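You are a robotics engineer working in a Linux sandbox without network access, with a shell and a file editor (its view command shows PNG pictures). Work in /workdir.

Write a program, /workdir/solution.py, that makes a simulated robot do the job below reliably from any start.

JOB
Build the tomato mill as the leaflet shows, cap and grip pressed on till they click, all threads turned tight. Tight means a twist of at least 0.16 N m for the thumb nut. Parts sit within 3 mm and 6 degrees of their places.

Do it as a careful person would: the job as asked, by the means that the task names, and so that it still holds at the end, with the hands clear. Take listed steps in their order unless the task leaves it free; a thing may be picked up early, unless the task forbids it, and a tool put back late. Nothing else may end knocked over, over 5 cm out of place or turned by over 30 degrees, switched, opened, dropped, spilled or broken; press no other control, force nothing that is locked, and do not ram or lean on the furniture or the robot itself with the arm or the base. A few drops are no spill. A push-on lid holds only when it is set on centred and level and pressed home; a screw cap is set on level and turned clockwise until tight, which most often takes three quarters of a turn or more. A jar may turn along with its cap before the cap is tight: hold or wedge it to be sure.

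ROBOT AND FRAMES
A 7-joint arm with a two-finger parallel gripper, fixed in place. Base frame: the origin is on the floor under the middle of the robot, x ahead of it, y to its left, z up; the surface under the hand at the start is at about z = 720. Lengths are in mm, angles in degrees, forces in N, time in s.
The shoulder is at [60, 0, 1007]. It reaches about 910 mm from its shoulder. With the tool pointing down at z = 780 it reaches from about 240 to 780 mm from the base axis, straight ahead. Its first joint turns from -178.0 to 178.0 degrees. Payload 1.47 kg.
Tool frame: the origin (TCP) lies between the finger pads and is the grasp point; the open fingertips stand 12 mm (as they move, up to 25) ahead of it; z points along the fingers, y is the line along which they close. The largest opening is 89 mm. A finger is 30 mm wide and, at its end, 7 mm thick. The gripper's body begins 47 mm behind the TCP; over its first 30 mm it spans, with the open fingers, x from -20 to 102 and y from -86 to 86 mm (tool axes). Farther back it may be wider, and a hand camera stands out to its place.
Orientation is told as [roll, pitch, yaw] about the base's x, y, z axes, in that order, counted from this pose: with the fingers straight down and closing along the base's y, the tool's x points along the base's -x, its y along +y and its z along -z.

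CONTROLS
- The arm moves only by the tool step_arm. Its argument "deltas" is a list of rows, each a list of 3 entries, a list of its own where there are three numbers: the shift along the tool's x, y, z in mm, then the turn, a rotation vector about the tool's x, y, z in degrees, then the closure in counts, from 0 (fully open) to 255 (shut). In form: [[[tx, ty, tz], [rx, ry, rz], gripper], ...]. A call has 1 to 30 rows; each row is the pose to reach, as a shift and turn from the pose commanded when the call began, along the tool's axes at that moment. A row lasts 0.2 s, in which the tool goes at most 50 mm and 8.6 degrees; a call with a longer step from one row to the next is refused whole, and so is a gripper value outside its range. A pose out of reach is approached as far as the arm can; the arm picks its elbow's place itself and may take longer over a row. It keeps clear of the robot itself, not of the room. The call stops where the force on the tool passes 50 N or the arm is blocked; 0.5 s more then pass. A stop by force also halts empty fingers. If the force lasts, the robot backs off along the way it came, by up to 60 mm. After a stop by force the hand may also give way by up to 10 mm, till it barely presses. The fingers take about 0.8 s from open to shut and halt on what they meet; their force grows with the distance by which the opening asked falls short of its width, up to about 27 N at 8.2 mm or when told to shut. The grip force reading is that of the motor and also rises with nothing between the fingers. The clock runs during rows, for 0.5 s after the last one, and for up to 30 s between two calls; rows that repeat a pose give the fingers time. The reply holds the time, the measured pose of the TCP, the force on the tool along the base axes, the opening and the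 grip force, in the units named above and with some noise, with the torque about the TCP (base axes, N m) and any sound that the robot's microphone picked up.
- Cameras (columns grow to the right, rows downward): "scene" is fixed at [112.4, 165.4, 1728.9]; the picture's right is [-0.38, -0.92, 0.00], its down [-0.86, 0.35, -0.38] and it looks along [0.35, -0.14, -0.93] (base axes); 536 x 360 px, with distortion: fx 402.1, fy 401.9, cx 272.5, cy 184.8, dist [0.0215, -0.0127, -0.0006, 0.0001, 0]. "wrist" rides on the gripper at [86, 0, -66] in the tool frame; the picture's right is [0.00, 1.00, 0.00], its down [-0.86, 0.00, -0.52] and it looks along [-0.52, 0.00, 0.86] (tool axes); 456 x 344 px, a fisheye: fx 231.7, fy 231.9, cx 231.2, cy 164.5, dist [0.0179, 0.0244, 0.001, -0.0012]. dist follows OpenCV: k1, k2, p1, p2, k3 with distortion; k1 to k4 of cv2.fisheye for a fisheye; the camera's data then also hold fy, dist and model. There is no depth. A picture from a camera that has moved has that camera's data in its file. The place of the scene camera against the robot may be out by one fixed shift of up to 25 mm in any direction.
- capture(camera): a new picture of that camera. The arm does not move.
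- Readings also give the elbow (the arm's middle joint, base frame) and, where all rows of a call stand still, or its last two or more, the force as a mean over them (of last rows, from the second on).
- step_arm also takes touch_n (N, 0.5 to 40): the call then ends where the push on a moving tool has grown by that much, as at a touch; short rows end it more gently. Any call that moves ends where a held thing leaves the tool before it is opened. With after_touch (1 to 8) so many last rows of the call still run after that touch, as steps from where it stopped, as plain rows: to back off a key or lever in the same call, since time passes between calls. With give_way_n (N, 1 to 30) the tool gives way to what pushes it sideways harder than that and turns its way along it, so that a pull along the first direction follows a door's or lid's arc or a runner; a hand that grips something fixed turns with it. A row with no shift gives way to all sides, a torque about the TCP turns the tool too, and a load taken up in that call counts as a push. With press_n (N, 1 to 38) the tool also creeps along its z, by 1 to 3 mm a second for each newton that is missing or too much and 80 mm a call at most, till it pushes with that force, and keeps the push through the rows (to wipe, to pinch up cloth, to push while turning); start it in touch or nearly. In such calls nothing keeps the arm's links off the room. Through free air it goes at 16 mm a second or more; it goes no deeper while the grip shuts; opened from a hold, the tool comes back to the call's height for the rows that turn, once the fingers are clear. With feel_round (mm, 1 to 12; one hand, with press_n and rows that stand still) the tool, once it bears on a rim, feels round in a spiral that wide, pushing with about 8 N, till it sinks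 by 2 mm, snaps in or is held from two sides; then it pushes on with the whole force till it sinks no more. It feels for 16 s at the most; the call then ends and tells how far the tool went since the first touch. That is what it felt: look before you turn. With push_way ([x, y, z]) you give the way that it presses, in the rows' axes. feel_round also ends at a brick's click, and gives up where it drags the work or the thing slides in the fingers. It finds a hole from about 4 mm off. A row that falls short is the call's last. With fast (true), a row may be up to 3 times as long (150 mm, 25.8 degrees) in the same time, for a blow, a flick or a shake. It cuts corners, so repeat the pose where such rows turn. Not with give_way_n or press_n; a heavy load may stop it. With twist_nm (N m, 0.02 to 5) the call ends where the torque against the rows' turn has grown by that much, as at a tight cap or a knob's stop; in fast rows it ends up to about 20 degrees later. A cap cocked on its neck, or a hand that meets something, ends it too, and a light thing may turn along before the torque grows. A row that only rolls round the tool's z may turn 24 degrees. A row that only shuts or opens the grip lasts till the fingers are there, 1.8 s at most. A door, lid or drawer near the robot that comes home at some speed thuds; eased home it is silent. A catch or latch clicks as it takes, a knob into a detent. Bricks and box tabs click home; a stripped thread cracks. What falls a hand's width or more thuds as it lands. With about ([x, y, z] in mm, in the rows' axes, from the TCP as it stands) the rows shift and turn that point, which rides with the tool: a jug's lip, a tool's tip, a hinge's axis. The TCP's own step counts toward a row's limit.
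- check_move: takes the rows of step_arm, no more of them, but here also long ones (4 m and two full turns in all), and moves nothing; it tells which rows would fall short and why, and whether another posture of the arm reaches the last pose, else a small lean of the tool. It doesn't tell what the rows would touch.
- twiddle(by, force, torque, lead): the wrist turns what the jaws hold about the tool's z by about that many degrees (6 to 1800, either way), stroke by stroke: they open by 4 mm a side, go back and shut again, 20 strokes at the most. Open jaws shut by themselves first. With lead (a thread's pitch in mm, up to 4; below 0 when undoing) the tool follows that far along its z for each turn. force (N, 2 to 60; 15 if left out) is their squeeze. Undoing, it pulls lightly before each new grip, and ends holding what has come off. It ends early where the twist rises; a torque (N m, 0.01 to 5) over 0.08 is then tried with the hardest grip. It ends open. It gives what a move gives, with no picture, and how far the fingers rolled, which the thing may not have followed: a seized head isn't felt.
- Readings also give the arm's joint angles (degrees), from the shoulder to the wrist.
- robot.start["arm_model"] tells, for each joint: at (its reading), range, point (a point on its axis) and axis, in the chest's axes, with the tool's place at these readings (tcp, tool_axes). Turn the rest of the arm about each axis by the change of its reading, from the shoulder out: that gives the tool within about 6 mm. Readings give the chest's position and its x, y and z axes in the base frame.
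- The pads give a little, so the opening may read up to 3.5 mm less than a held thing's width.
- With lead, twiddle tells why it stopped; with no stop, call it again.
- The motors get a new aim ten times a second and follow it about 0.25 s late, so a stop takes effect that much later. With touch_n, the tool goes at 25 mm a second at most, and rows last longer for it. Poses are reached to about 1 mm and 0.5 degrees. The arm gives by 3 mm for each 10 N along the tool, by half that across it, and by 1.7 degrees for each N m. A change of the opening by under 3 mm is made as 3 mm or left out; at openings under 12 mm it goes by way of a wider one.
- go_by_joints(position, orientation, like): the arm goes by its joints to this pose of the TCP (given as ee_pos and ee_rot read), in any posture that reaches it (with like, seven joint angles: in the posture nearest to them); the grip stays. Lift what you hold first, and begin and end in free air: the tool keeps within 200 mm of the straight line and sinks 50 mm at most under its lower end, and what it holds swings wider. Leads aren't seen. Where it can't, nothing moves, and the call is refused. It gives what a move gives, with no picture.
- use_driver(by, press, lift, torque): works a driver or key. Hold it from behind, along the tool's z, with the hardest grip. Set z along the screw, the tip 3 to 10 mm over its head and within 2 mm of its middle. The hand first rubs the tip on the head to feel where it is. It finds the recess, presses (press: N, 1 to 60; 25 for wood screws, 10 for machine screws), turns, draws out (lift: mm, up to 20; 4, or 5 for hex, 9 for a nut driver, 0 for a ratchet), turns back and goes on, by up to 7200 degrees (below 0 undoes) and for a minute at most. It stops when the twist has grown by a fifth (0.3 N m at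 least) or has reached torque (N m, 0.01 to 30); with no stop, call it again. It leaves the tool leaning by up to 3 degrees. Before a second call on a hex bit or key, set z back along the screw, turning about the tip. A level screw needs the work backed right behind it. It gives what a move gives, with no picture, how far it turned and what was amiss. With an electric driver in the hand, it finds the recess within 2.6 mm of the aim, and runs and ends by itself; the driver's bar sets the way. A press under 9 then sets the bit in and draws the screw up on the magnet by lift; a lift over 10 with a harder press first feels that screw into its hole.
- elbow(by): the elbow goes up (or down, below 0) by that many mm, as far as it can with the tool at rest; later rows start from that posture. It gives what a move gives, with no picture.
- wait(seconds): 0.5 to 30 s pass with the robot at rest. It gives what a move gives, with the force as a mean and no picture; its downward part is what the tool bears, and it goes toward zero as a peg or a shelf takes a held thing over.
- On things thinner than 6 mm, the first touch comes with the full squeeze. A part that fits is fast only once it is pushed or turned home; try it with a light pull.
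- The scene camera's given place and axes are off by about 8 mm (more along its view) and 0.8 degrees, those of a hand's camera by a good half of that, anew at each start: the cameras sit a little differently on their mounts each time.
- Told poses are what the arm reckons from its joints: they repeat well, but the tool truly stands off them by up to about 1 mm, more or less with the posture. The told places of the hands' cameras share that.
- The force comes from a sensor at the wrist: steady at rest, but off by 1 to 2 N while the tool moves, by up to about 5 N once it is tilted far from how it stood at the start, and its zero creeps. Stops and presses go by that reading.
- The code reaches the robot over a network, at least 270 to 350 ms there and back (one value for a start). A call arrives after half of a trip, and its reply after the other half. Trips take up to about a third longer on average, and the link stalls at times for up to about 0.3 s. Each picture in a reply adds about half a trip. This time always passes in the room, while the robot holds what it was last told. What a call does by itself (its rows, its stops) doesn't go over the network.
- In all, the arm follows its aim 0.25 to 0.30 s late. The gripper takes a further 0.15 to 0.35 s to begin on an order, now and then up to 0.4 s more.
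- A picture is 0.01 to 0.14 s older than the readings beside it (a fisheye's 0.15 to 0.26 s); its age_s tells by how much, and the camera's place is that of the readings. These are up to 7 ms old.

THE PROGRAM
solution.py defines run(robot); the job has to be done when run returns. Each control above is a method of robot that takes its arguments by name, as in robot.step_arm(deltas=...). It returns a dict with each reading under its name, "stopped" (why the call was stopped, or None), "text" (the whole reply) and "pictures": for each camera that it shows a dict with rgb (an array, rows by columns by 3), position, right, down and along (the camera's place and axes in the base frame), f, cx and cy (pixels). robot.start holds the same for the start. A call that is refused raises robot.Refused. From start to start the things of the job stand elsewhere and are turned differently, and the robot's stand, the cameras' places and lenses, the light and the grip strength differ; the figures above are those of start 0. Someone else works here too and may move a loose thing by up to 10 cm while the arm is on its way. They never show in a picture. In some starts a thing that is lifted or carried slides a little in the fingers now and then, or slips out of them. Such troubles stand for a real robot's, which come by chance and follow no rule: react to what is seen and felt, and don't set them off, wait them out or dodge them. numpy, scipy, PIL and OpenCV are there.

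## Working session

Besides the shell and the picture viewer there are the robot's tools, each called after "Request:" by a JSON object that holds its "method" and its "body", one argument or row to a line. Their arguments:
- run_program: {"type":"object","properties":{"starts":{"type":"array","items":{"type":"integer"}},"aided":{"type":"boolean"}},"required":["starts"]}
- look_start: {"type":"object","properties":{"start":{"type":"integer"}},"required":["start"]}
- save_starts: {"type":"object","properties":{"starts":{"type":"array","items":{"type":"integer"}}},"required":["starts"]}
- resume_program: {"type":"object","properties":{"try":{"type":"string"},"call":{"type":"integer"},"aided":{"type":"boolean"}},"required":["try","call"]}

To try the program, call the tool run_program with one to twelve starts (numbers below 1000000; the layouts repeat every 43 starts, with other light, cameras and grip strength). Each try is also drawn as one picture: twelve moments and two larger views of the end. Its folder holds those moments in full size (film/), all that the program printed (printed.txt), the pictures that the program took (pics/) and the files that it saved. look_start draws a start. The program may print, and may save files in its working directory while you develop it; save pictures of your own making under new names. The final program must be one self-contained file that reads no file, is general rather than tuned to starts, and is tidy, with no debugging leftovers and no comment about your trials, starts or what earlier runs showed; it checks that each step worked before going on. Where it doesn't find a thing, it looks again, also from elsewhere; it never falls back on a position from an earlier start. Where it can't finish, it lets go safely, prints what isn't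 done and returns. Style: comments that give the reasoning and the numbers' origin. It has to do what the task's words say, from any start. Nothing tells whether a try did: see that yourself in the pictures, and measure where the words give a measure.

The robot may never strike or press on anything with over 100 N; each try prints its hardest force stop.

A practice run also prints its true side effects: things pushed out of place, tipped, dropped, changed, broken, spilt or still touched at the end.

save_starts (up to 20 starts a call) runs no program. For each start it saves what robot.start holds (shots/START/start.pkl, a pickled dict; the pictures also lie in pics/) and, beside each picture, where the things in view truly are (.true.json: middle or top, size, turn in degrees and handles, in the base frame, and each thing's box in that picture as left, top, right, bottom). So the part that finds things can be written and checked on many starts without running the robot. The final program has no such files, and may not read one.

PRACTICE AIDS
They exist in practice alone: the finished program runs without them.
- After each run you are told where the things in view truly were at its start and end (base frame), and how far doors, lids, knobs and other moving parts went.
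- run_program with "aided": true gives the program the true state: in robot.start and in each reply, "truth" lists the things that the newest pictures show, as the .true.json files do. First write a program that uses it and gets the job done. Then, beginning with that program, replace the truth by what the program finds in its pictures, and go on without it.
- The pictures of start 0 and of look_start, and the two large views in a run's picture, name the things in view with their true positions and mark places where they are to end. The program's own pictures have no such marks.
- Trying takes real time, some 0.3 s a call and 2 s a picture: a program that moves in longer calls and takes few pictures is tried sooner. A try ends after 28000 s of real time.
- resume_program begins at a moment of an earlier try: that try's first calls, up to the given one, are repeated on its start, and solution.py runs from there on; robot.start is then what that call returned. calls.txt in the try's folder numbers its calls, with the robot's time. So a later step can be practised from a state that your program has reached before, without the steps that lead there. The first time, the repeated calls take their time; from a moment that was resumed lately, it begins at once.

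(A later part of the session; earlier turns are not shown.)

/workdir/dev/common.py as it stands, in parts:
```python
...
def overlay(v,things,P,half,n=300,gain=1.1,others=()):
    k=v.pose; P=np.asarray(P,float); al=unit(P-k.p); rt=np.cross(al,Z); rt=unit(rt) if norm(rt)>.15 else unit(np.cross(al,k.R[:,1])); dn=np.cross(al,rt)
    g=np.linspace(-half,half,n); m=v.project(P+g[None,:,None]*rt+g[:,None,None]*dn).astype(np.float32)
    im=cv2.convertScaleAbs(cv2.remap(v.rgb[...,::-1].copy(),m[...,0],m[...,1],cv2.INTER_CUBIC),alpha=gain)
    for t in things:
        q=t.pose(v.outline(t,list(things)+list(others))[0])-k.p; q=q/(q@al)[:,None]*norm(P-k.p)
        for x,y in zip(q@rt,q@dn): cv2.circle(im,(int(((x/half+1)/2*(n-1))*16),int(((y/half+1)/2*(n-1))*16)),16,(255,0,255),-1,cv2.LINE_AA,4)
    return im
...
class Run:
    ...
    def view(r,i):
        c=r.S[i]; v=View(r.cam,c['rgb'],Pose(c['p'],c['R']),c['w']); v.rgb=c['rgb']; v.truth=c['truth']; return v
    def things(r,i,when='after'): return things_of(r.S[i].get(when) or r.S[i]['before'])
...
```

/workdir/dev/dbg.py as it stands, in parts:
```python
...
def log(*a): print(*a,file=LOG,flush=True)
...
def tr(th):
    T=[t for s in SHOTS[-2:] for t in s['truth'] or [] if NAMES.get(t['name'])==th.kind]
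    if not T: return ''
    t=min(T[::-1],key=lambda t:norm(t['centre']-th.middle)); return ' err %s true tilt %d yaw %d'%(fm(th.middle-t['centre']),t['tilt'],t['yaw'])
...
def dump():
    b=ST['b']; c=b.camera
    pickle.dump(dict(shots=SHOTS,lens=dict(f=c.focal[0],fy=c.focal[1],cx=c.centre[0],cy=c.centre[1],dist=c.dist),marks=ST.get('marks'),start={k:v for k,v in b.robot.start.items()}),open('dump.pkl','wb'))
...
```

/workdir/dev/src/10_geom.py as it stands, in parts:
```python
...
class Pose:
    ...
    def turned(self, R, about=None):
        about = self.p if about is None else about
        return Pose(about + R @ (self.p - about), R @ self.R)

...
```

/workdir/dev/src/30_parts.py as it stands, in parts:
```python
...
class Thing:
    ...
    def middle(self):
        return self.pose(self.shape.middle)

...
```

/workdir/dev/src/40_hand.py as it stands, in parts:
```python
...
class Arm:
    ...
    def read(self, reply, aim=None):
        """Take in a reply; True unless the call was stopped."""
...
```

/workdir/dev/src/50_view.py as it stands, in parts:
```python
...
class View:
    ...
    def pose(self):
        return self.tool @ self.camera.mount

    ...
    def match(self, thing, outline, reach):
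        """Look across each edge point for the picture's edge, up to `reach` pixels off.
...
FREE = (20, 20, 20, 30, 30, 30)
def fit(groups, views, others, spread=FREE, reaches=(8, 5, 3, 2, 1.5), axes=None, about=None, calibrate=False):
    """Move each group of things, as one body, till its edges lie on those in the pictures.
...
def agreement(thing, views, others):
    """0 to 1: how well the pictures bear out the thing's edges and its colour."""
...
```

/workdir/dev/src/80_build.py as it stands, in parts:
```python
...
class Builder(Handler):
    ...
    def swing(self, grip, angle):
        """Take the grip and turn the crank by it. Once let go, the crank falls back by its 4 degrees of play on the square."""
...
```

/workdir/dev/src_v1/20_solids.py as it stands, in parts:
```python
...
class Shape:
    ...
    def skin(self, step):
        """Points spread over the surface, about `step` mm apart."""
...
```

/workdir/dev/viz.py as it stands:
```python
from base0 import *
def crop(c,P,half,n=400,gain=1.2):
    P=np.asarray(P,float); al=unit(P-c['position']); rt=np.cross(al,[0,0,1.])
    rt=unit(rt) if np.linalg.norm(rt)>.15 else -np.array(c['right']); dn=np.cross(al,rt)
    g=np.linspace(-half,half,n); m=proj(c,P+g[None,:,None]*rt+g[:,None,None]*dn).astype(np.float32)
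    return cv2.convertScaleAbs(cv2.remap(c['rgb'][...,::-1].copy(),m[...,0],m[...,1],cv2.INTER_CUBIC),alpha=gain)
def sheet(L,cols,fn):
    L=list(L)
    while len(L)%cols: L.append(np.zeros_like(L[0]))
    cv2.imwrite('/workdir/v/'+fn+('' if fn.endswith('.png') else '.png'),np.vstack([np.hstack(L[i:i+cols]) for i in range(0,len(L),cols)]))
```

```bash
cd /workdir/dev; grep -n 'picture' ../runs/027_start12/log.txt | awk '$2=="#260"||$2=="#262"||$2=="#263"||$2=="#264"||$2=="#267"||$2=="#288"||$2=="#290"'; cat > v3.py <<'E'
from common import *
r=Run('027_start12'); I=[i for i,c in enumerate(r.S) if 258<c['n']<268 or 286<c['n']<295]; ims=[]
for i in I:
    v=r.view(i); T=r.things(i); t=[t for t in T if t.kind=='bar'][0]; tr=[x for x in v.truth if x['name']=='bridge bar']
    print(i,r.S[i]['n'],t.pose.tilt,t.pose.R[2].round(2),{k:x for k,x in tr[0].items() if k in('centre','tilt','yaw','size')} if tr else '')
    ims.append(overlay(v,[t],t.middle,110,400,others=T))
cv2.imwrite('/tmp/a.png',np.vstack([np.hstack(ims[:3]),np.hstack(ims[3:6])]))
E
OMP_NUM_THREADS=1 python v3.py; grep -h 'lower bowl\|inspect.*bowl' ../runs/02[147]*/log.txt | cut -c1-130
```

```text
374:  #262 picture 67
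376:  #264 picture 68
381:  #267 picture 69
406:  #288 picture 73
408:  #290 picture 74
67 262 6.92777821685586 [-0.    0.12  0.99] {'centre': [396.0, 105.0, 735.0], 'size': [212.0, 30.0, 10.0], 'yaw': 124.0, 'tilt': 0}
68 264 10.397381554143678 [-0.    0.18  0.98] {'centre': [396.0, 105.0, 735.0], 'size': [212.0, 30.0, 10.0], 'yaw': 124.0, 'tilt': 0}
69 267 10.397454389957186 [-0.    0.18  0.98] {'centre': [396.0, 105.0, 735.0], 'size': [212.0, 30.0, 10.0], 'yaw': 124.0, 'tilt': 0}
73 288 12.47498223119668 [-0.    0.22  0.98] {'centre': [391.0, 101.0, 735.0], 'size': [212.0, 30.0, 10.0], 'yaw': 124.0, 'tilt': 0}
74 290 0.00021819733277126638 [-0.  0.  1.] {'centre': [391.0, 101.0, 735.0], 'size': [212.0, 30.0, 10.0], 'yaw': 124.0, 'tilt': 0}
75 294 0.0005675473013843871 [-0.  0.  1.] {'centre': [391.0, 101.0, 735.0], 'size': [212.0, 30.0, 10.0], 'yaw': 124.0, 'tilt': 0}
lower bowl True left [0.3 -0.4 1.3] (0.0s)
inspect True off [0.3 1.1 0.8] sc 0.47 bowl [485.2 124.3 758.2] tilt 0.0 yaw 171.3 err [1.2 0.3 1.2] true tilt 0 yaw 161 (0.9s)
lower bowl True left [0.5 -0.3 0.7] (0.0s)
inspect True off [0.5 0.6 1.5] sc 0.47 bowl [380.0 416.5 759.1] tilt 0.0 yaw -144.3 err [1.0 0.5 2.1] true tilt 0 yaw -54 (1.1s)
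lower bowl True left [0.3 -0.4 1.5] (0.0s)
inspect True off [-0.6 0.5 1.9] sc 0.51 bowl [375.8 320.0 757.9] tilt 0.0 yaw -166.0 err [0.8 -0.0 0.9] true tilt 0 yaw -14 (1.1s)
lower bowl True left [0.2 0.5 -1.3] (0.0s)
inspect False off [2.2 1.3 1.4] sc 0.49 bowl [407.9 404.9 757.9] tilt 0.1 yaw -79.7 err [1.9 0.9 0.9] true tilt 0 yaw -5 (3.0s)
lower bowl True left [0.4 0.1 1.9] (0.0s)
inspect True off [-0.3 0.5 1.6] sc 0.44 bowl [405.5 404.3 758.3] tilt 0.0 yaw -81.0 err [1.5 1.3 1.3] true tilt 0 yaw 7 (1.5s)
lower bowl True left [0.7 -0.2 1.0] (0.0s)
inspect True off [0.4 -0.9 0.5] sc 0.47 bowl [438.8 48.0 757.8] tilt 0.0 yaw -125.1 err [0.8 0.0 0.8] true tilt 0 yaw -38 (1.0s)
lower bowl True left [0.3 -0.1 0.3] (0.0s)
inspect True off [0.4 0.2 0.4] sc 0.50 bowl [412.7 -10.8 757.9] tilt 0.0 yaw -115.9 err [0.7 -0.8 0.9] true tilt 0 yaw 51 (0.9s)
lower bowl True left [0.2 -0.1 1.2] (0.0s)
inspect True off [0.1 1.6 1.0] sc 0.51 bowl [408.9 335.3 760.4] tilt 0.0 yaw -153.4 err [0.9 0.3 3.4] true tilt 0 yaw 161 (0.8s)
lower bowl True left [0.1 0.1 0.2] (0.0s)
inspect True off [0.6 1.5 1.1] sc 0.49 bowl [380.0 417.2 758.8] tilt 0.0 yaw -144.0 err [1.0 0.2 1.8] true tilt 0 yaw -68 (0.8s)
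lower bowl True left [0.5 0.1 0.3] (0.0s)
inspect True off [0.8 0.6 0.5] sc 0.46 bowl [463.8 57.7 758.3] tilt 0.0 yaw -121.4 err [0.8 -1.3 1.3] true tilt 0 yaw -87 (0.9s)
lower bowl True left [0.5 -0.7 0.2] (0.0s)
inspect True off [-0.5 -0.2 0.5] sc 0.52 bowl [256.6 394.1 759.5] tilt 0.0 yaw -143.2 err [-0.4 0.1 2.5] true tilt 0 yaw -15 (0.9s
lower bowl True left [-0.1 -0.2 1.0] (0.0s)
inspect True off [-1.1 0.5 0.7] sc 0.48 bowl [375.2 320.3 757.2] tilt 0.0 yaw -166.1 err [0.2 0.3 0.2] true tilt 0 yaw -14 (0.8s)
lower bowl True left [0.1 0.2 -1.4] (0.0s)
inspect True off [2.1 1.5 -0.1] sc 0.49 bowl [407.6 405.3 757.0] tilt 0.0 yaw -81.1 err [1.6 1.3 -0.0] true tilt 0 yaw -4 (1.3s)
lower bowl True left [0.5 -0.5 1.4] (0.0s)
inspect True off [-0.4 -1.0 -0.2] sc 0.46 bowl [437.9 48.3 757.6] tilt 0.0 yaw -125.2 err [0.9 0.3 0.6] true tilt 0 yaw -52 (0.9s)
lower bowl True left [0.2 -0.1 -1.9] (0.0s)
inspect True off [2.5 0.6 -0.2] sc 0.50 bowl [414.9 -10.5 757.8] tilt 0.0 yaw -116.0 err [0.9 -0.5 0.8] true tilt 0 yaw 45 (0.9s)
lower bowl True left [1.0 -1.0 2.1] (0.0s)
inspect True off [-0.4 0.2 0.8] sc 0.54 bowl [402.1 372.6 758.7] tilt 0.0 yaw -152.4 err [0.1 0.6 1.7] true tilt 0 yaw -67 (0.9s)
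lower bowl True left [0.7 -0.4 1.6] (0.0s)
inspect True off [-0.5 0.4 1.1] sc 0.54 bowl [341.9 367.0 758.9] tilt 0.0 yaw -135.6 err [0.9 1.0 1.9] true tilt 0 yaw -49 (0.9s)
lower bowl True left [-0.4 -0.1 3.0] (0.0s)
inspect False off [2.7 1.9 3.0] sc 0.51 bowl [380.4 380.4 760.8] tilt 3.3 yaw -71.1 err [1.4 1.4 0.8] true tilt 4 yaw -48 (2.1s)
inspect True off [-0.3 -0.7 0.1] sc 0.49 bowl [378.5 378.5 757.9] tilt 0.0 yaw -74.9 err [1.5 1.5 0.9] true tilt 0 yaw -113 (0.8s)
lower bowl True left [0.7 -0.3 0.7] (0.0s)
inspect True off [0.6 0.8 0.9] sc 0.45 bowl [318.6 369.7 758.7] tilt 0.0 yaw -148.3 err [-0.4 0.7 1.7] true tilt 0 yaw -161 (0.9s)
lower bowl True left [0.2 -0.8 0.7] (0.0s)
inspect True off [-0.7 0.0 0.0] sc 0.46 bowl [375.8 319.7 757.8] tilt 0.0 yaw -166.1 err [-0.2 0.7 0.8] true tilt 0 yaw -14 (3.9s)
lower bowl True left [0.3 0.7 -1.3] (0.0s)
inspect True off [1.3 1.3 0.6] sc 0.53 bowl [407.0 404.9 758.4] tilt 0.0 yaw -81.1 err [1.0 0.9 1.4] true tilt 0 yaw -4 (0.9s)
lower bowl True left [0.5 -0.4 -1.1] (0.0s)
inspect True off [1.1 -0.1 -0.4] sc 0.50 bowl [413.8 -11.3 757.4] tilt 0.0 yaw -116.1 err [0.8 -1.3 0.4] true tilt 0 yaw 43 (0.8s)
lower bowl True left [0.8 -0.2 -0.2] (0.0s)
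inspect True off [0.6 -0.7 0.3] sc 0.53 bowl [485.5 -0.8 758.1] tilt 0.0 yaw -120.1 err [0.5 0.2 1.1] true tilt 0 yaw 98 (0.9s)
inspect False off [-0.9 -1.4 13.4] sc 0.06 bowl [455.8 5.2 771.1] tilt 5.5 yaw 0.3 err [-150.2 -8.8 19.1] true tilt 11 yaw -55 (2.
lower bowl True left [-0.5 -0.7 1.0] (0.0s)
inspect True off [0.1 0.2 1.1] sc 0.46 bowl [459.3 6.7 758.9] tilt 0.0 yaw 164.9 err [0.3 0.7 1.9] true tilt 0 yaw -27 (0.9s)
lower bowl True left [-0.0 0.3 -1.1] (0.0s)
inspect True off [1.5 1.8 1.2] sc 0.49 bowl [270.7 415.0 759.0] tilt 0.0 yaw -78.4 err [0.7 -0.0 2.0] true tilt 0 yaw 176 (0.9s)
lower bowl True left [0.8 -0.2 -0.4] (0.0s)
inspect True off [2.1 0.5 0.5] sc 0.49 bowl [206.3 437.7 758.3] tilt 0.0 yaw -140.5 err [0.3 1.7 1.3] true tilt 0 yaw -94 (0.9s)
```

View /tmp/a.png

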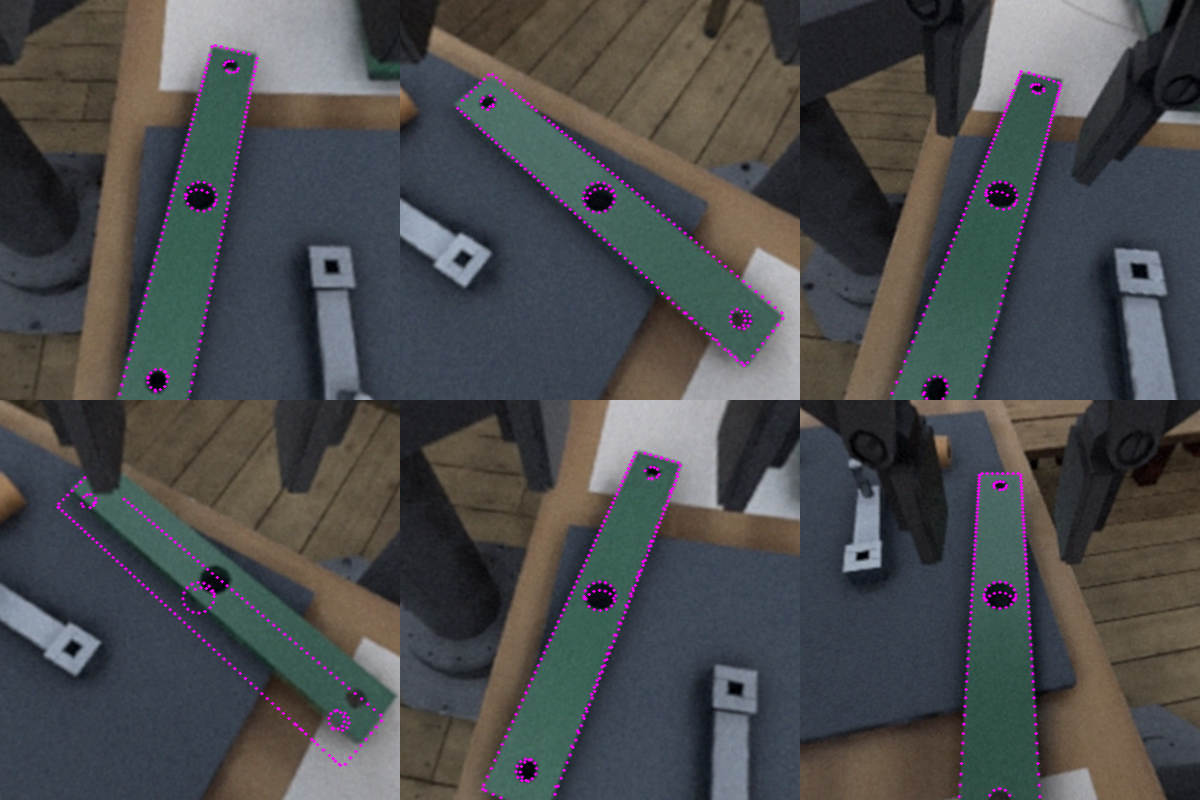

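```bash
cd /workdir/dev; cat > v4.py <<'E'
from common import *
import re
for d in sorted(glob.glob('../runs/02[47]_*')):
    name=d.split('/')[-1]
    if not os.path.exists(d+'/dump.pkl'): continue
    r=Run(name); L=open(d+'/log.txt').read().split('\n'); pic=None; out=[]
    for l in L:
        if m:=re.match(r'  #\d+ picture (\d+)',l): pic=int(m.group(1))
        if l.startswith('locate bar') and 'NOT' not in l:
            V=[r.view(pic-1),r.view(pic)]; T=r.things(pic); t=[t for t in T if t.kind=='bar'][0]; O=[x for x in T if x is not t]
            fit([[t]],V,O,FREE,(3,2,1.5)); s0=agreement(t,V,O); b=t.pose; P=t.pose(t.shape.skin(4)); low=P[P[:,2].argmin()]
            t.pose=b.turned(swing(b.axis,Z),t.middle); fit([[t]],V,O,(5,5,5,.01,.01,5),(3,2,1.5))
            print(name,'BAR tilt %.1f true %s roll %.1f free %.2f flat %.2f low %.1f z flat %.1f'%(b.tilt,l.split('true tilt')[1].split()[0],np.degrees(np.arcsin(b.R[2,1])),s0,agreement(t,V,O),low[2],t.middle[2]))
        if l.startswith('inspect') and (k:=re.search(r'sc \S+ (\w+)',l).group(1)) in('bowl','hopper','sieve','paddle','bar') and float(l.split('sc ')[1].split()[0])>.3:
            V=[r.view(pic-1),r.view(pic)]; T=r.things(pic); t=[t for t in T if t.kind==k][0]; O=[x for x in T if x is not t]
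            fit([[t]],V,O,(2,2,2,3,3,.02),(4,3,2,1.5)); out.append('%s %.1f/%s'%(k,t.pose.tilt,l.split('true tilt')[1].split()[0] if 'true' in l else '?'))
    print(name,*out,flush=True)
E
OMP_NUM_THREADS=1 python v4.py
```

```text
024_start13 BAR tilt 0.8 true 0 roll 0.8 free 0.75 flat 0.75 low 731.1 z flat 736.6
024_start13 bowl 0.9/0 hopper 0.1/0 sieve 1.5/0 paddle 0.3/0 bar 0.2/0
024_start22 BAR tilt 0.5 true 0 roll 0.5 free 0.79 flat 0.79 low 730.1 z flat 735.4
024_start22 bowl 1.0/0 hopper 0.2/0 sieve 1.6/0 paddle 0.2/0 bar 0.5/0
024_start27 BAR tilt 0.7 true 0 roll -0.6 free 0.74 flat 0.74 low 730.3 z flat 735.9
024_start27 BAR tilt 26.6 true 11 roll -25.5 free 0.33 flat 0.30 low 727.2 z flat 750.9
024_start27 BAR tilt 22.7 true 11 roll -22.7 free 0.34 flat 0.34 low 730.4 z flat 742.8
024_start27 BAR tilt 19.0 true 11 roll -18.4 free 0.38 flat 0.32 low 729.6 z flat 749.6
024_start27 BAR tilt 16.9 true 11 roll -12.1 free 0.41 flat 0.31 low 723.4 z flat 752.5
024_start27 BAR tilt 12.7 true 11 roll -11.8 free 0.37 flat 0.31 low 734.3 z flat 754.9
024_start27 BAR tilt 15.7 true 11 roll -11.9 free 0.39 flat 0.30 low 726.0 z flat 752.1
024_start27 BAR tilt 16.5 true 11 roll -14.8 free 0.35 flat 0.29 low 734.9 z flat 751.8
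024_start27 BAR tilt 16.6 true 11 roll -11.5 free 0.40 flat 0.31 low 723.0 z flat 750.8
024_start27 BAR tilt 12.3 true 11 roll -11.2 free 0.35 flat 0.30 low 753.9 z flat 774.6
024_start27 BAR tilt 13.2 true 11 roll -13.2 free 0.28 flat 0.29 low 764.8 z flat 774.9
024_start27 BAR tilt 12.0 true 11 roll -12.0 free 0.28 flat 0.30 low 765.2 z flat 775.2
024_start27 bowl 2.2/0 hopper 0.1/0 sieve 1.5/0 paddle 0.2/0
024_start33 BAR tilt 0.8 true 0 roll 0.8 free 0.77 flat 0.77 low 730.6 z flat 736.1
024_start33 BAR tilt 0.8 true 1 roll 0.1 free 0.76 flat 0.74 low 730.5 z flat 737.0
024_start33 BAR tilt 0.9 true 179 roll 0.5 free 0.79 flat 0.79 low 730.9 z flat 737.0
024_start33 BAR tilt 0.6 true 179 roll 0.3 free 0.78 flat 0.77 low 731.6 z flat 737.4
024_start33 bowl 0.9/0 hopper 0.1/0 sieve 1.5/0 paddle 0.1/0 bar 0.2/180
024_start36 BAR tilt 17.4 true 18 roll -17.3 free 0.78 flat 0.59 low 719.1 z flat 727.9
024_start36 bowl 0.8/0 hopper 0.2/0 sieve 1.7/0 paddle 0.2/0 bar 0.4/0
024_start39 bowl 0.4/0 hopper 0.0/0
024_start4 BAR tilt 1.3 true 0 roll 1.3 free 0.77 flat 0.76 low 729.8 z flat 735.2
024_start4 bowl 0.3/0 hopper 0.1/0 sieve 1.1/0 paddle 0.1/0 bar 0.7/0
024_start5 BAR tilt 0.6 true 0 roll -0.6 free 0.81 flat 0.81 low 730.0 z flat 735.4
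024_start5 bowl 0.7/0 hopper 0.1/0 sieve 1.1/0 paddle 0.2/0 bar 0.2/0
027_start10 BAR tilt 1.1 true 0 roll -1.1 free 0.75 flat 0.75 low 732.1 z flat 737.6
027_start10 bowl 0.9/0 hopper 0.2/0 sieve 1.9/0 paddle 0.1/0 bar 0.4/0
027_start11 BAR tilt 0.2 true 0 roll -0.2 free 0.82 flat 0.82 low 729.4 z flat 734.9
027_start11 bowl 1.1/0 hopper 0.2/0 sieve 1.4/0 paddle 0.0/0 bar 0.3/0
027_start12 BAR tilt 10.5 true 0 roll 10.5 free 0.76 flat 0.74 low 726.8 z flat 735.0
027_start12 BAR tilt 12.9 true 0 roll 12.9 free 0.79 flat 0.74 low 725.0 z flat 734.4
027_start12 BAR tilt 1.6 true 0 roll 1.5 free 0.75 flat 0.76 low 729.4 z flat 734.8
027_start12 bowl 3.6/4 bowl 0.4/0 hopper 0.1/0 sieve 1.3/0 paddle 0.2/0 bar 2.4/0
027_start14 BAR tilt 1.2 true 0 roll 1.1 free 0.72 flat 0.72 low 729.5 z flat 735.2
027_start14 bowl 0.7/0 hopper 0.1/0 sieve 1.5/0 paddle 0.1/0 bar 0.4/0
027_start36 BAR tilt 17.4 true 18 roll -17.3 free 0.75 flat 0.57 low 719.5 z flat 728.1
027_start36 bowl 0.7/0 hopper 0.2/0 sieve 0.8/0 paddle 0.1/0 bar 0.5/0
027_start39 BAR tilt 0.8 true 0 roll 0.8 free 0.79 flat 0.80 low 730.6 z flat 736.0
027_start39 bowl 0.4/0 hopper 0.1/0 sieve 1.1/0 paddle 0.4/0 bar 1.3/0
027_start5 BAR tilt 0.2 true 0 roll -0.2 free 0.84 flat 0.84 low 729.0 z flat 734.4
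027_start5 bowl 0.4/0 hopper 0.1/0 sieve 1.6/0 paddle 0.2/0 bar 5.1/0
027_start6 BAR tilt 0.8 true 0 roll -0.8 free 0.76 flat 0.77 low 730.1 z flat 735.4
027_start6 bowl 0.7/0 hopper 0.2/0 sieve 1.2/0 paddle 0.1/0 bar 4.1/0
027_start7 BAR tilt 0.6 true 0 roll -0.6 free 0.77 flat 0.77 low 731.5 z flat 736.8
027_start7 bowl 0.5/0 hopper 0.1/0 sieve 1.5/0 paddle 0.1/0 bar 0.1/0
027_start8 BAR tilt 16.4 true 17 roll -16.2 free 0.78 flat 0.51 low 720.4 z flat 732.9
027_start8 bowl 0.0/0 hopper 0.1/0 sieve 1.6/0 paddle 0.1/0
027_start9 BAR tilt 20.9 true 21 roll -20.9 free 0.87 flat 0.60 low 720.0 z flat 729.6
027_start9 BAR tilt 4.1 true 4 roll 0.6 free 0.81 flat 0.52 low 730.8 z flat 743.0
027_start9 bowl 1.1/0 hopper 0.1/0 sieve 0.3/0 paddle 0.1/0 bar 1.0/0
```

```bash
cd /workdir/runs; for k in bowl hopper sieve paddle weight sleeve bar bush nut crank cap; do echo -n "$k: "; grep -h "^lower $k True" 02[47]*/log.txt | sed 's/.* \([-0-9.]*\)\].*/\1/' | sort -n | tr '\n' ' '; echo; done; echo; grep -h -B1 "^lower\|sunk" 02[47]*/log.txt | grep 'sunk\|^lower' | awk '/sunk/{s=s" "$3;n++} /^lower/{if(n>1)print $2,$3,s; s="";n=0}' | sort | cut -c1-100
```

```text
bowl: -1.9 -1.4 -1.3 -1.1 -1.1 -0.4 -0.2 0.2 0.2 0.3 0.7 0.7 1.0 1.0 1.2 1.4 1.6 2.1 3.0 
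hopper: -1.7 -1.6 -1.3 -0.9 -0.9 -0.9 -0.9 -0.9 -0.8 -0.8 -0.7 -0.7 -0.5 -0.5 -0.3 -0.1 0.1 0.2 0.3 
sieve: 0.1 0.3 0.3 0.4 0.4 0.5 0.6 0.6 0.6 0.7 0.8 1.0 1.1 1.1 1.2 1.3 1.3 1.4 1.5 
paddle: 0.0 0.1 0.3 0.4 0.5 0.5 0.6 0.6 0.6 0.8 0.8 0.8 0.9 0.9 1.0 1.2 1.3 1.4 
weight: -0.4 -0.1 0.0 0.0 0.0 0.1 0.1 0.1 0.1 0.2 0.3 0.4 0.4 0.5 0.5 0.7 0.8 1.0 
sleeve: -0.7 -0.3 -0.2 -0.0 -0.0 0.1 0.1 0.2 0.2 0.3 0.3 0.3 0.4 0.4 0.5 0.6 0.6 0.6 0.7 0.7 0.7 0.7 0.7 0.8 0.8 1.0 1.0 1.0 1.0 1.1 1.1 1.2 1.2 1.4 1.5 1.5 
bar: -0.4 0.0 0.2 0.2 0.6 0.6 0.6 0.6 0.6 0.7 0.8 0.8 0.8 1.0 1.1 1.2 
bush: -0.6 0.0 0.1 0.2 0.3 0.3 0.4 0.4 0.5 0.6 0.6 0.7 0.7 1.2 1.3 1.3 
nut: 7.0 7.1 7.4 7.5 7.6 7.9 8.2 8.3 8.3 8.4 8.4 8.4 8.5 8.6 8.7 8.7 8.7 8.8 8.8 8.8 8.9 8.9 8.9 9.0 9.0 9.0 9.1 9.3 9.3 9.4 9.4 
crank: -6.1 -0.2 0.4 0.7 0.7 0.7 0.8 0.9 1.4 1.4 1.5 1.5 1.8 3.3 
cap: 0.8 1.0 1.1 1.6 1.6 1.7 1.7 1.9 2.0 2.0 2.0 2.2 2.2 2.6 

bar True  22.5 0.2
bush True  10.1 0.1
bush True  10.2 1.2
bush True  8.3 0.5
bush True  8.8 0.4
bush True  8.9 0.4
bush True  9.6 0.3
crank False  4.3 4.3 4.4
crank False  5.1 5.1 5.0
crank True  13.7 0.7
crank True  18.2 -6.1
crank True  3.8 3.3
grip True  24.2 6.4
grip True  24.4 -1.5
grip True  24.8 12.5 11.5 5.2
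nut True  12.9 7.0
nut True  13.0 7.5
weight False  17.9 17.9 17.9
weight False  18.1 8.4 8.1 7.7
weight False  18.9 18.8 18.9
weight False  19.1 19.1 19.0
weight False  19.4 19.0 19.1
weight False  19.4 19.2 19.3
```

```bash
cd /workdir/runs; show(){ awk -v a="#$2" -v b="#$3" '$1==a{f=1} f{print} $1==b{exit}' $1/log.txt | grep -v ' go_b \| picture ' | cut -c1-180; }; show 027_start9 694 751 | grep -v '^  #.*step[0-9] '; grep -h -B1 'has turned' 027*/log.txt | grep see_in | cut -c1-150
```

```text
see_mill d [-0.10 -0.03 0.08] sc 0.67 stand [205.9 437.6 808.2] tilt 0.1 yaw -140.5 err [1.9 1.6 0.2] true tilt 0 yaw -141 (1.1s)
see_guide sc 0.52 crank [234.8 431.1 911.9] tilt 3.1 yaw -11.7 err [0.8 0.1 0.9] true tilt 3 yaw -12 (0.1s)
inspect True off [-2.0 1.2 1.4] sc 0.58 grip [263.7 425.8 923.1] tilt 3.1 yaw -176.7 err [0.7 0.8 1.1] true tilt 3 yaw -134 (2.9s)
do === grip call 695 mark 14 t 1853 (23.8s)
  #699 1866s step13 {'touch_n': 5} p [265.0 425.4 935.4] F [0.5 0.5 0.0] T [-0.11 0.04 0.08] w 36.7 q [50 3 13 119 3 59 -89]  
  #701 1874s step30 {'touch_n': 10} p [248.9 479.3 936.5] F [0.6 0.4 0.9] T [-0.05 -0.05 0.08] w 21.2 q [50 13 20 106 -3 64 -135]  
swing 51.2 (1.0s)
see_mill d [-0.17 0.05 -0.04] sc 0.66 stand [205.7 437.6 808.2] tilt 0.1 yaw -140.6 err [1.7 1.6 0.2] true tilt 0 yaw -141 (1.4s)
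see_guide sc 0.56 crank [226.9 457.7 912.1] tilt 2.5 yaw 42.3 err [-0.1 0.7 1.1] true tilt 3 yaw 42 (0.1s)
inspect True off [-1.6 -1.3 0.5] sc 0.57 grip [248.6 477.5 922.7] tilt 2.5 yaw 27.3 err [-0.4 1.5 0.7] true tilt 3 yaw -80 (2.1s)
  #713 1899s step13 {'touch_n': 5} p [249.3 477.5 935.6] F [0.0 0.6 0.3] T [-0.13 -0.04 0.08] w 37.6 q [64 12 4 108 1 63 17]  
  #715 1907s step30 {'touch_n': 10} p [253.6 472.1 935.8] F [0.5 0.8 0.1] T [-0.07 -0.01 0.09] w 21.9 q [64 11 3 109 1 63 23]  
swing -2.8 (1.1s)
see_mill d [0.04 -0.25 -0.02] sc 0.67 stand [205.7 437.4 808.1] tilt 0.1 yaw -140.6 err [1.7 1.4 0.1] true tilt 0 yaw -141 (1.2s)
see_guide sc 0.54 crank [228.8 455.0 912.2] tilt 2.4 yaw 36.7 err [-0.2 1.0 1.2] true tilt 3 yaw 37 (0.1s)
inspect True off [-1.6 -1.0 0.2] sc 0.61 grip [252.5 472.8 922.6] tilt 2.4 yaw -143.3 err [0.5 0.8 0.6] true tilt 3 yaw -86 (1.8s)
  #727 1932s step13 {'touch_n': 5} p [252.7 472.5 935.7] F [0.2 0.5 0.4] T [-0.11 0.00 0.08] w 36.7 q [66 11 2 109 1 62 34]  
  #729 1940s step30 {'touch_n': 10} p [249.4 478.4 935.7] F [0.9 0.9 0.4] T [-0.07 0.03 0.07] w 21.6 q [66 12 3 108 1 63 28]  
swing 2.8 (1.1s)
see_mill d [-0.15 0.17 0.01] sc 0.71 stand [205.6 437.5 808.2] tilt 0.1 yaw -140.5 err [1.6 1.5 0.2] true tilt 0 yaw -141 (1.2s)
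see_guide sc 0.54 crank [226.7 457.8 912.1] tilt 2.6 yaw 42.7 err [-0.3 0.8 1.1] true tilt 3 yaw 43 (0.1s)
inspect True off [-1.5 -1.3 0.6] sc 0.58 grip [248.3 477.8 922.7] tilt 2.6 yaw -137.3 err [0.3 0.8 0.7] true tilt 3 yaw -80 (1.7s)
  #741 1964s step13 {'touch_n': 5} p [249.1 477.7 935.6] F [0.2 0.7 0.3] T [-0.15 -0.01 0.09] w 36.7 q [67 12 1 108 1 63 17]  
  #743 1972s step30 {'touch_n': 10} p [253.9 472.6 935.6] F [0.7 0.0 0.8] T [-0.09 0.09 0.10] w 21.9 q [66 11 0 108 2 63 23]  
swing -3.3 (1.1s)
see_in_hand d [-1.65 0.18 0.31] rot [0.0 16.0 -0.0] sc 0.77 sleeve [596.4 151.1 768.2] tilt 15.8 yaw -159.8 err [-0.6 -0.9 1.2] true tilt 163 yaw -77 
see_in_hand d [-3.29 -0.35 1.68] rot [0.0 12.2 -0.0] sc 0.72 sleeve [169.2 507.6 767.8] tilt 12.4 yaw -100.2 err [-0.8 -1.4 -0.2] true tilt 164 yaw -6
see_in_hand d [-0.09 -0.06 3.74] rot [-0.0 12.2 0.0] sc 0.72 grip [417.7 187.6 775.5] tilt 12.3 yaw -20.1 err [-3.3 0.6 -1.5] true tilt 0 yaw -29 (0.6
see_in_hand d [-0.78 0.11 0.23] rot [-1.1 2.6 -2.6] sc 0.65 crank [580.4 204.9 777.5] tilt 22.6 yaw -160.5 err [0.4 -0.1 0.5] true tilt 22 yaw -159 (0
see_in_hand d [0.27 0.32 -0.42] rot [-0.0 19.5 -0.1] sc 0.84 nut [162.8 523.9 772.6] tilt 109.6 yaw -100.1 err [0.8 0.9 0.6] true tilt 108 yaw 162 (0.
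see_in_hand d [-0.84 0.19 0.50] rot [0.1 -16.0 -0.0] sc 0.86 cap [440.1 -261.1 768.3] tilt 40.8 yaw 140.1 err [-0.9 -0.1 -0.7] true tilt 42 yaw 49 (0.
see_in_hand d [0.75 0.27 -0.39] rot [0.0 -15.0 -0.0] sc 0.84 cap [439.8 -262.2 766.8] tilt 14.9 yaw 140.0 err [-1.2 -0.2 -0.2] true tilt 16 yaw 50 (0.
see_in_hand d [0.11 -0.15 -0.53] rot [0.0 -16.0 -0.0] sc 0.69 grip [409.9 -220.7 777.2] tilt 15.9 yaw -80.1 err [-0.1 -1.7 1.2] true tilt 17 yaw -94 (
see_in_hand d [-0.65 -0.22 -0.28] rot [0.0 12.8 -0.0] sc 0.80 cap [386.3 189.3 769.5] tilt 37.8 yaw -159.9 err [0.3 1.3 0.5] true tilt 41 yaw 109 (0.4
```

```bash
cd /workdir/runs; for d in 02[47]*; do grep -h '^swing\|^see_guide.*crank\|FINISHED' $d/log.txt | awk -v d=$d '/^swing/{printf " ->%s",$2} /^see_guide/{printf " %s",$(NF-1)} /FINISHED/{printf " stand %s",$(NF-1)} END{print " "d}'; done | grep -- '->'
```

```text
 -125 -125 -125 -119 ->-45.0 -164 -164 ->40.3 -122 stand 56.7 024_start13
 -144 -145 ->45.0 -99 ->-45.6 -145 stand 35.8 024_start22
 -114 -114 ->45.0 -68 ->-45.1 -114 stand 66.6 024_start33
 -95 -96 ->45.0 -51 -52 -52 -52 -53 -53 -53 024_start4
 94 93 ->-45.0 48 48 48 48 49 49 49 024_start5
 -152 -153 ->45.0 -107 ->-46.1 -154 stand 27.6 027_start10
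 -106 -106 ->-45.0 -152 ->46.6 -106 stand 74.5 027_start11
 -45 -45 ->65.0 21 ->-66.1 -46 stand 135.1 027_start12
 -129 -130 ->45.0 -82 ->-65.9 -149 stand 31.7 027_start14
 -137 -137 ->-45.0 178 ->46.1 -135 stand 43.8 027_start36
 94 94 ->-45.0 49 ->45.0 96 stand 93.9 027_start5
 -169 -169 ->45.0 -123 ->-42.1 -167 stand 14.8 027_start7
 33 34 ->-45.0 -12 ->51.2 42 ->-2.8 37 ->2.8 43 ->-3.3 37 stand -140.5 027_start9
```

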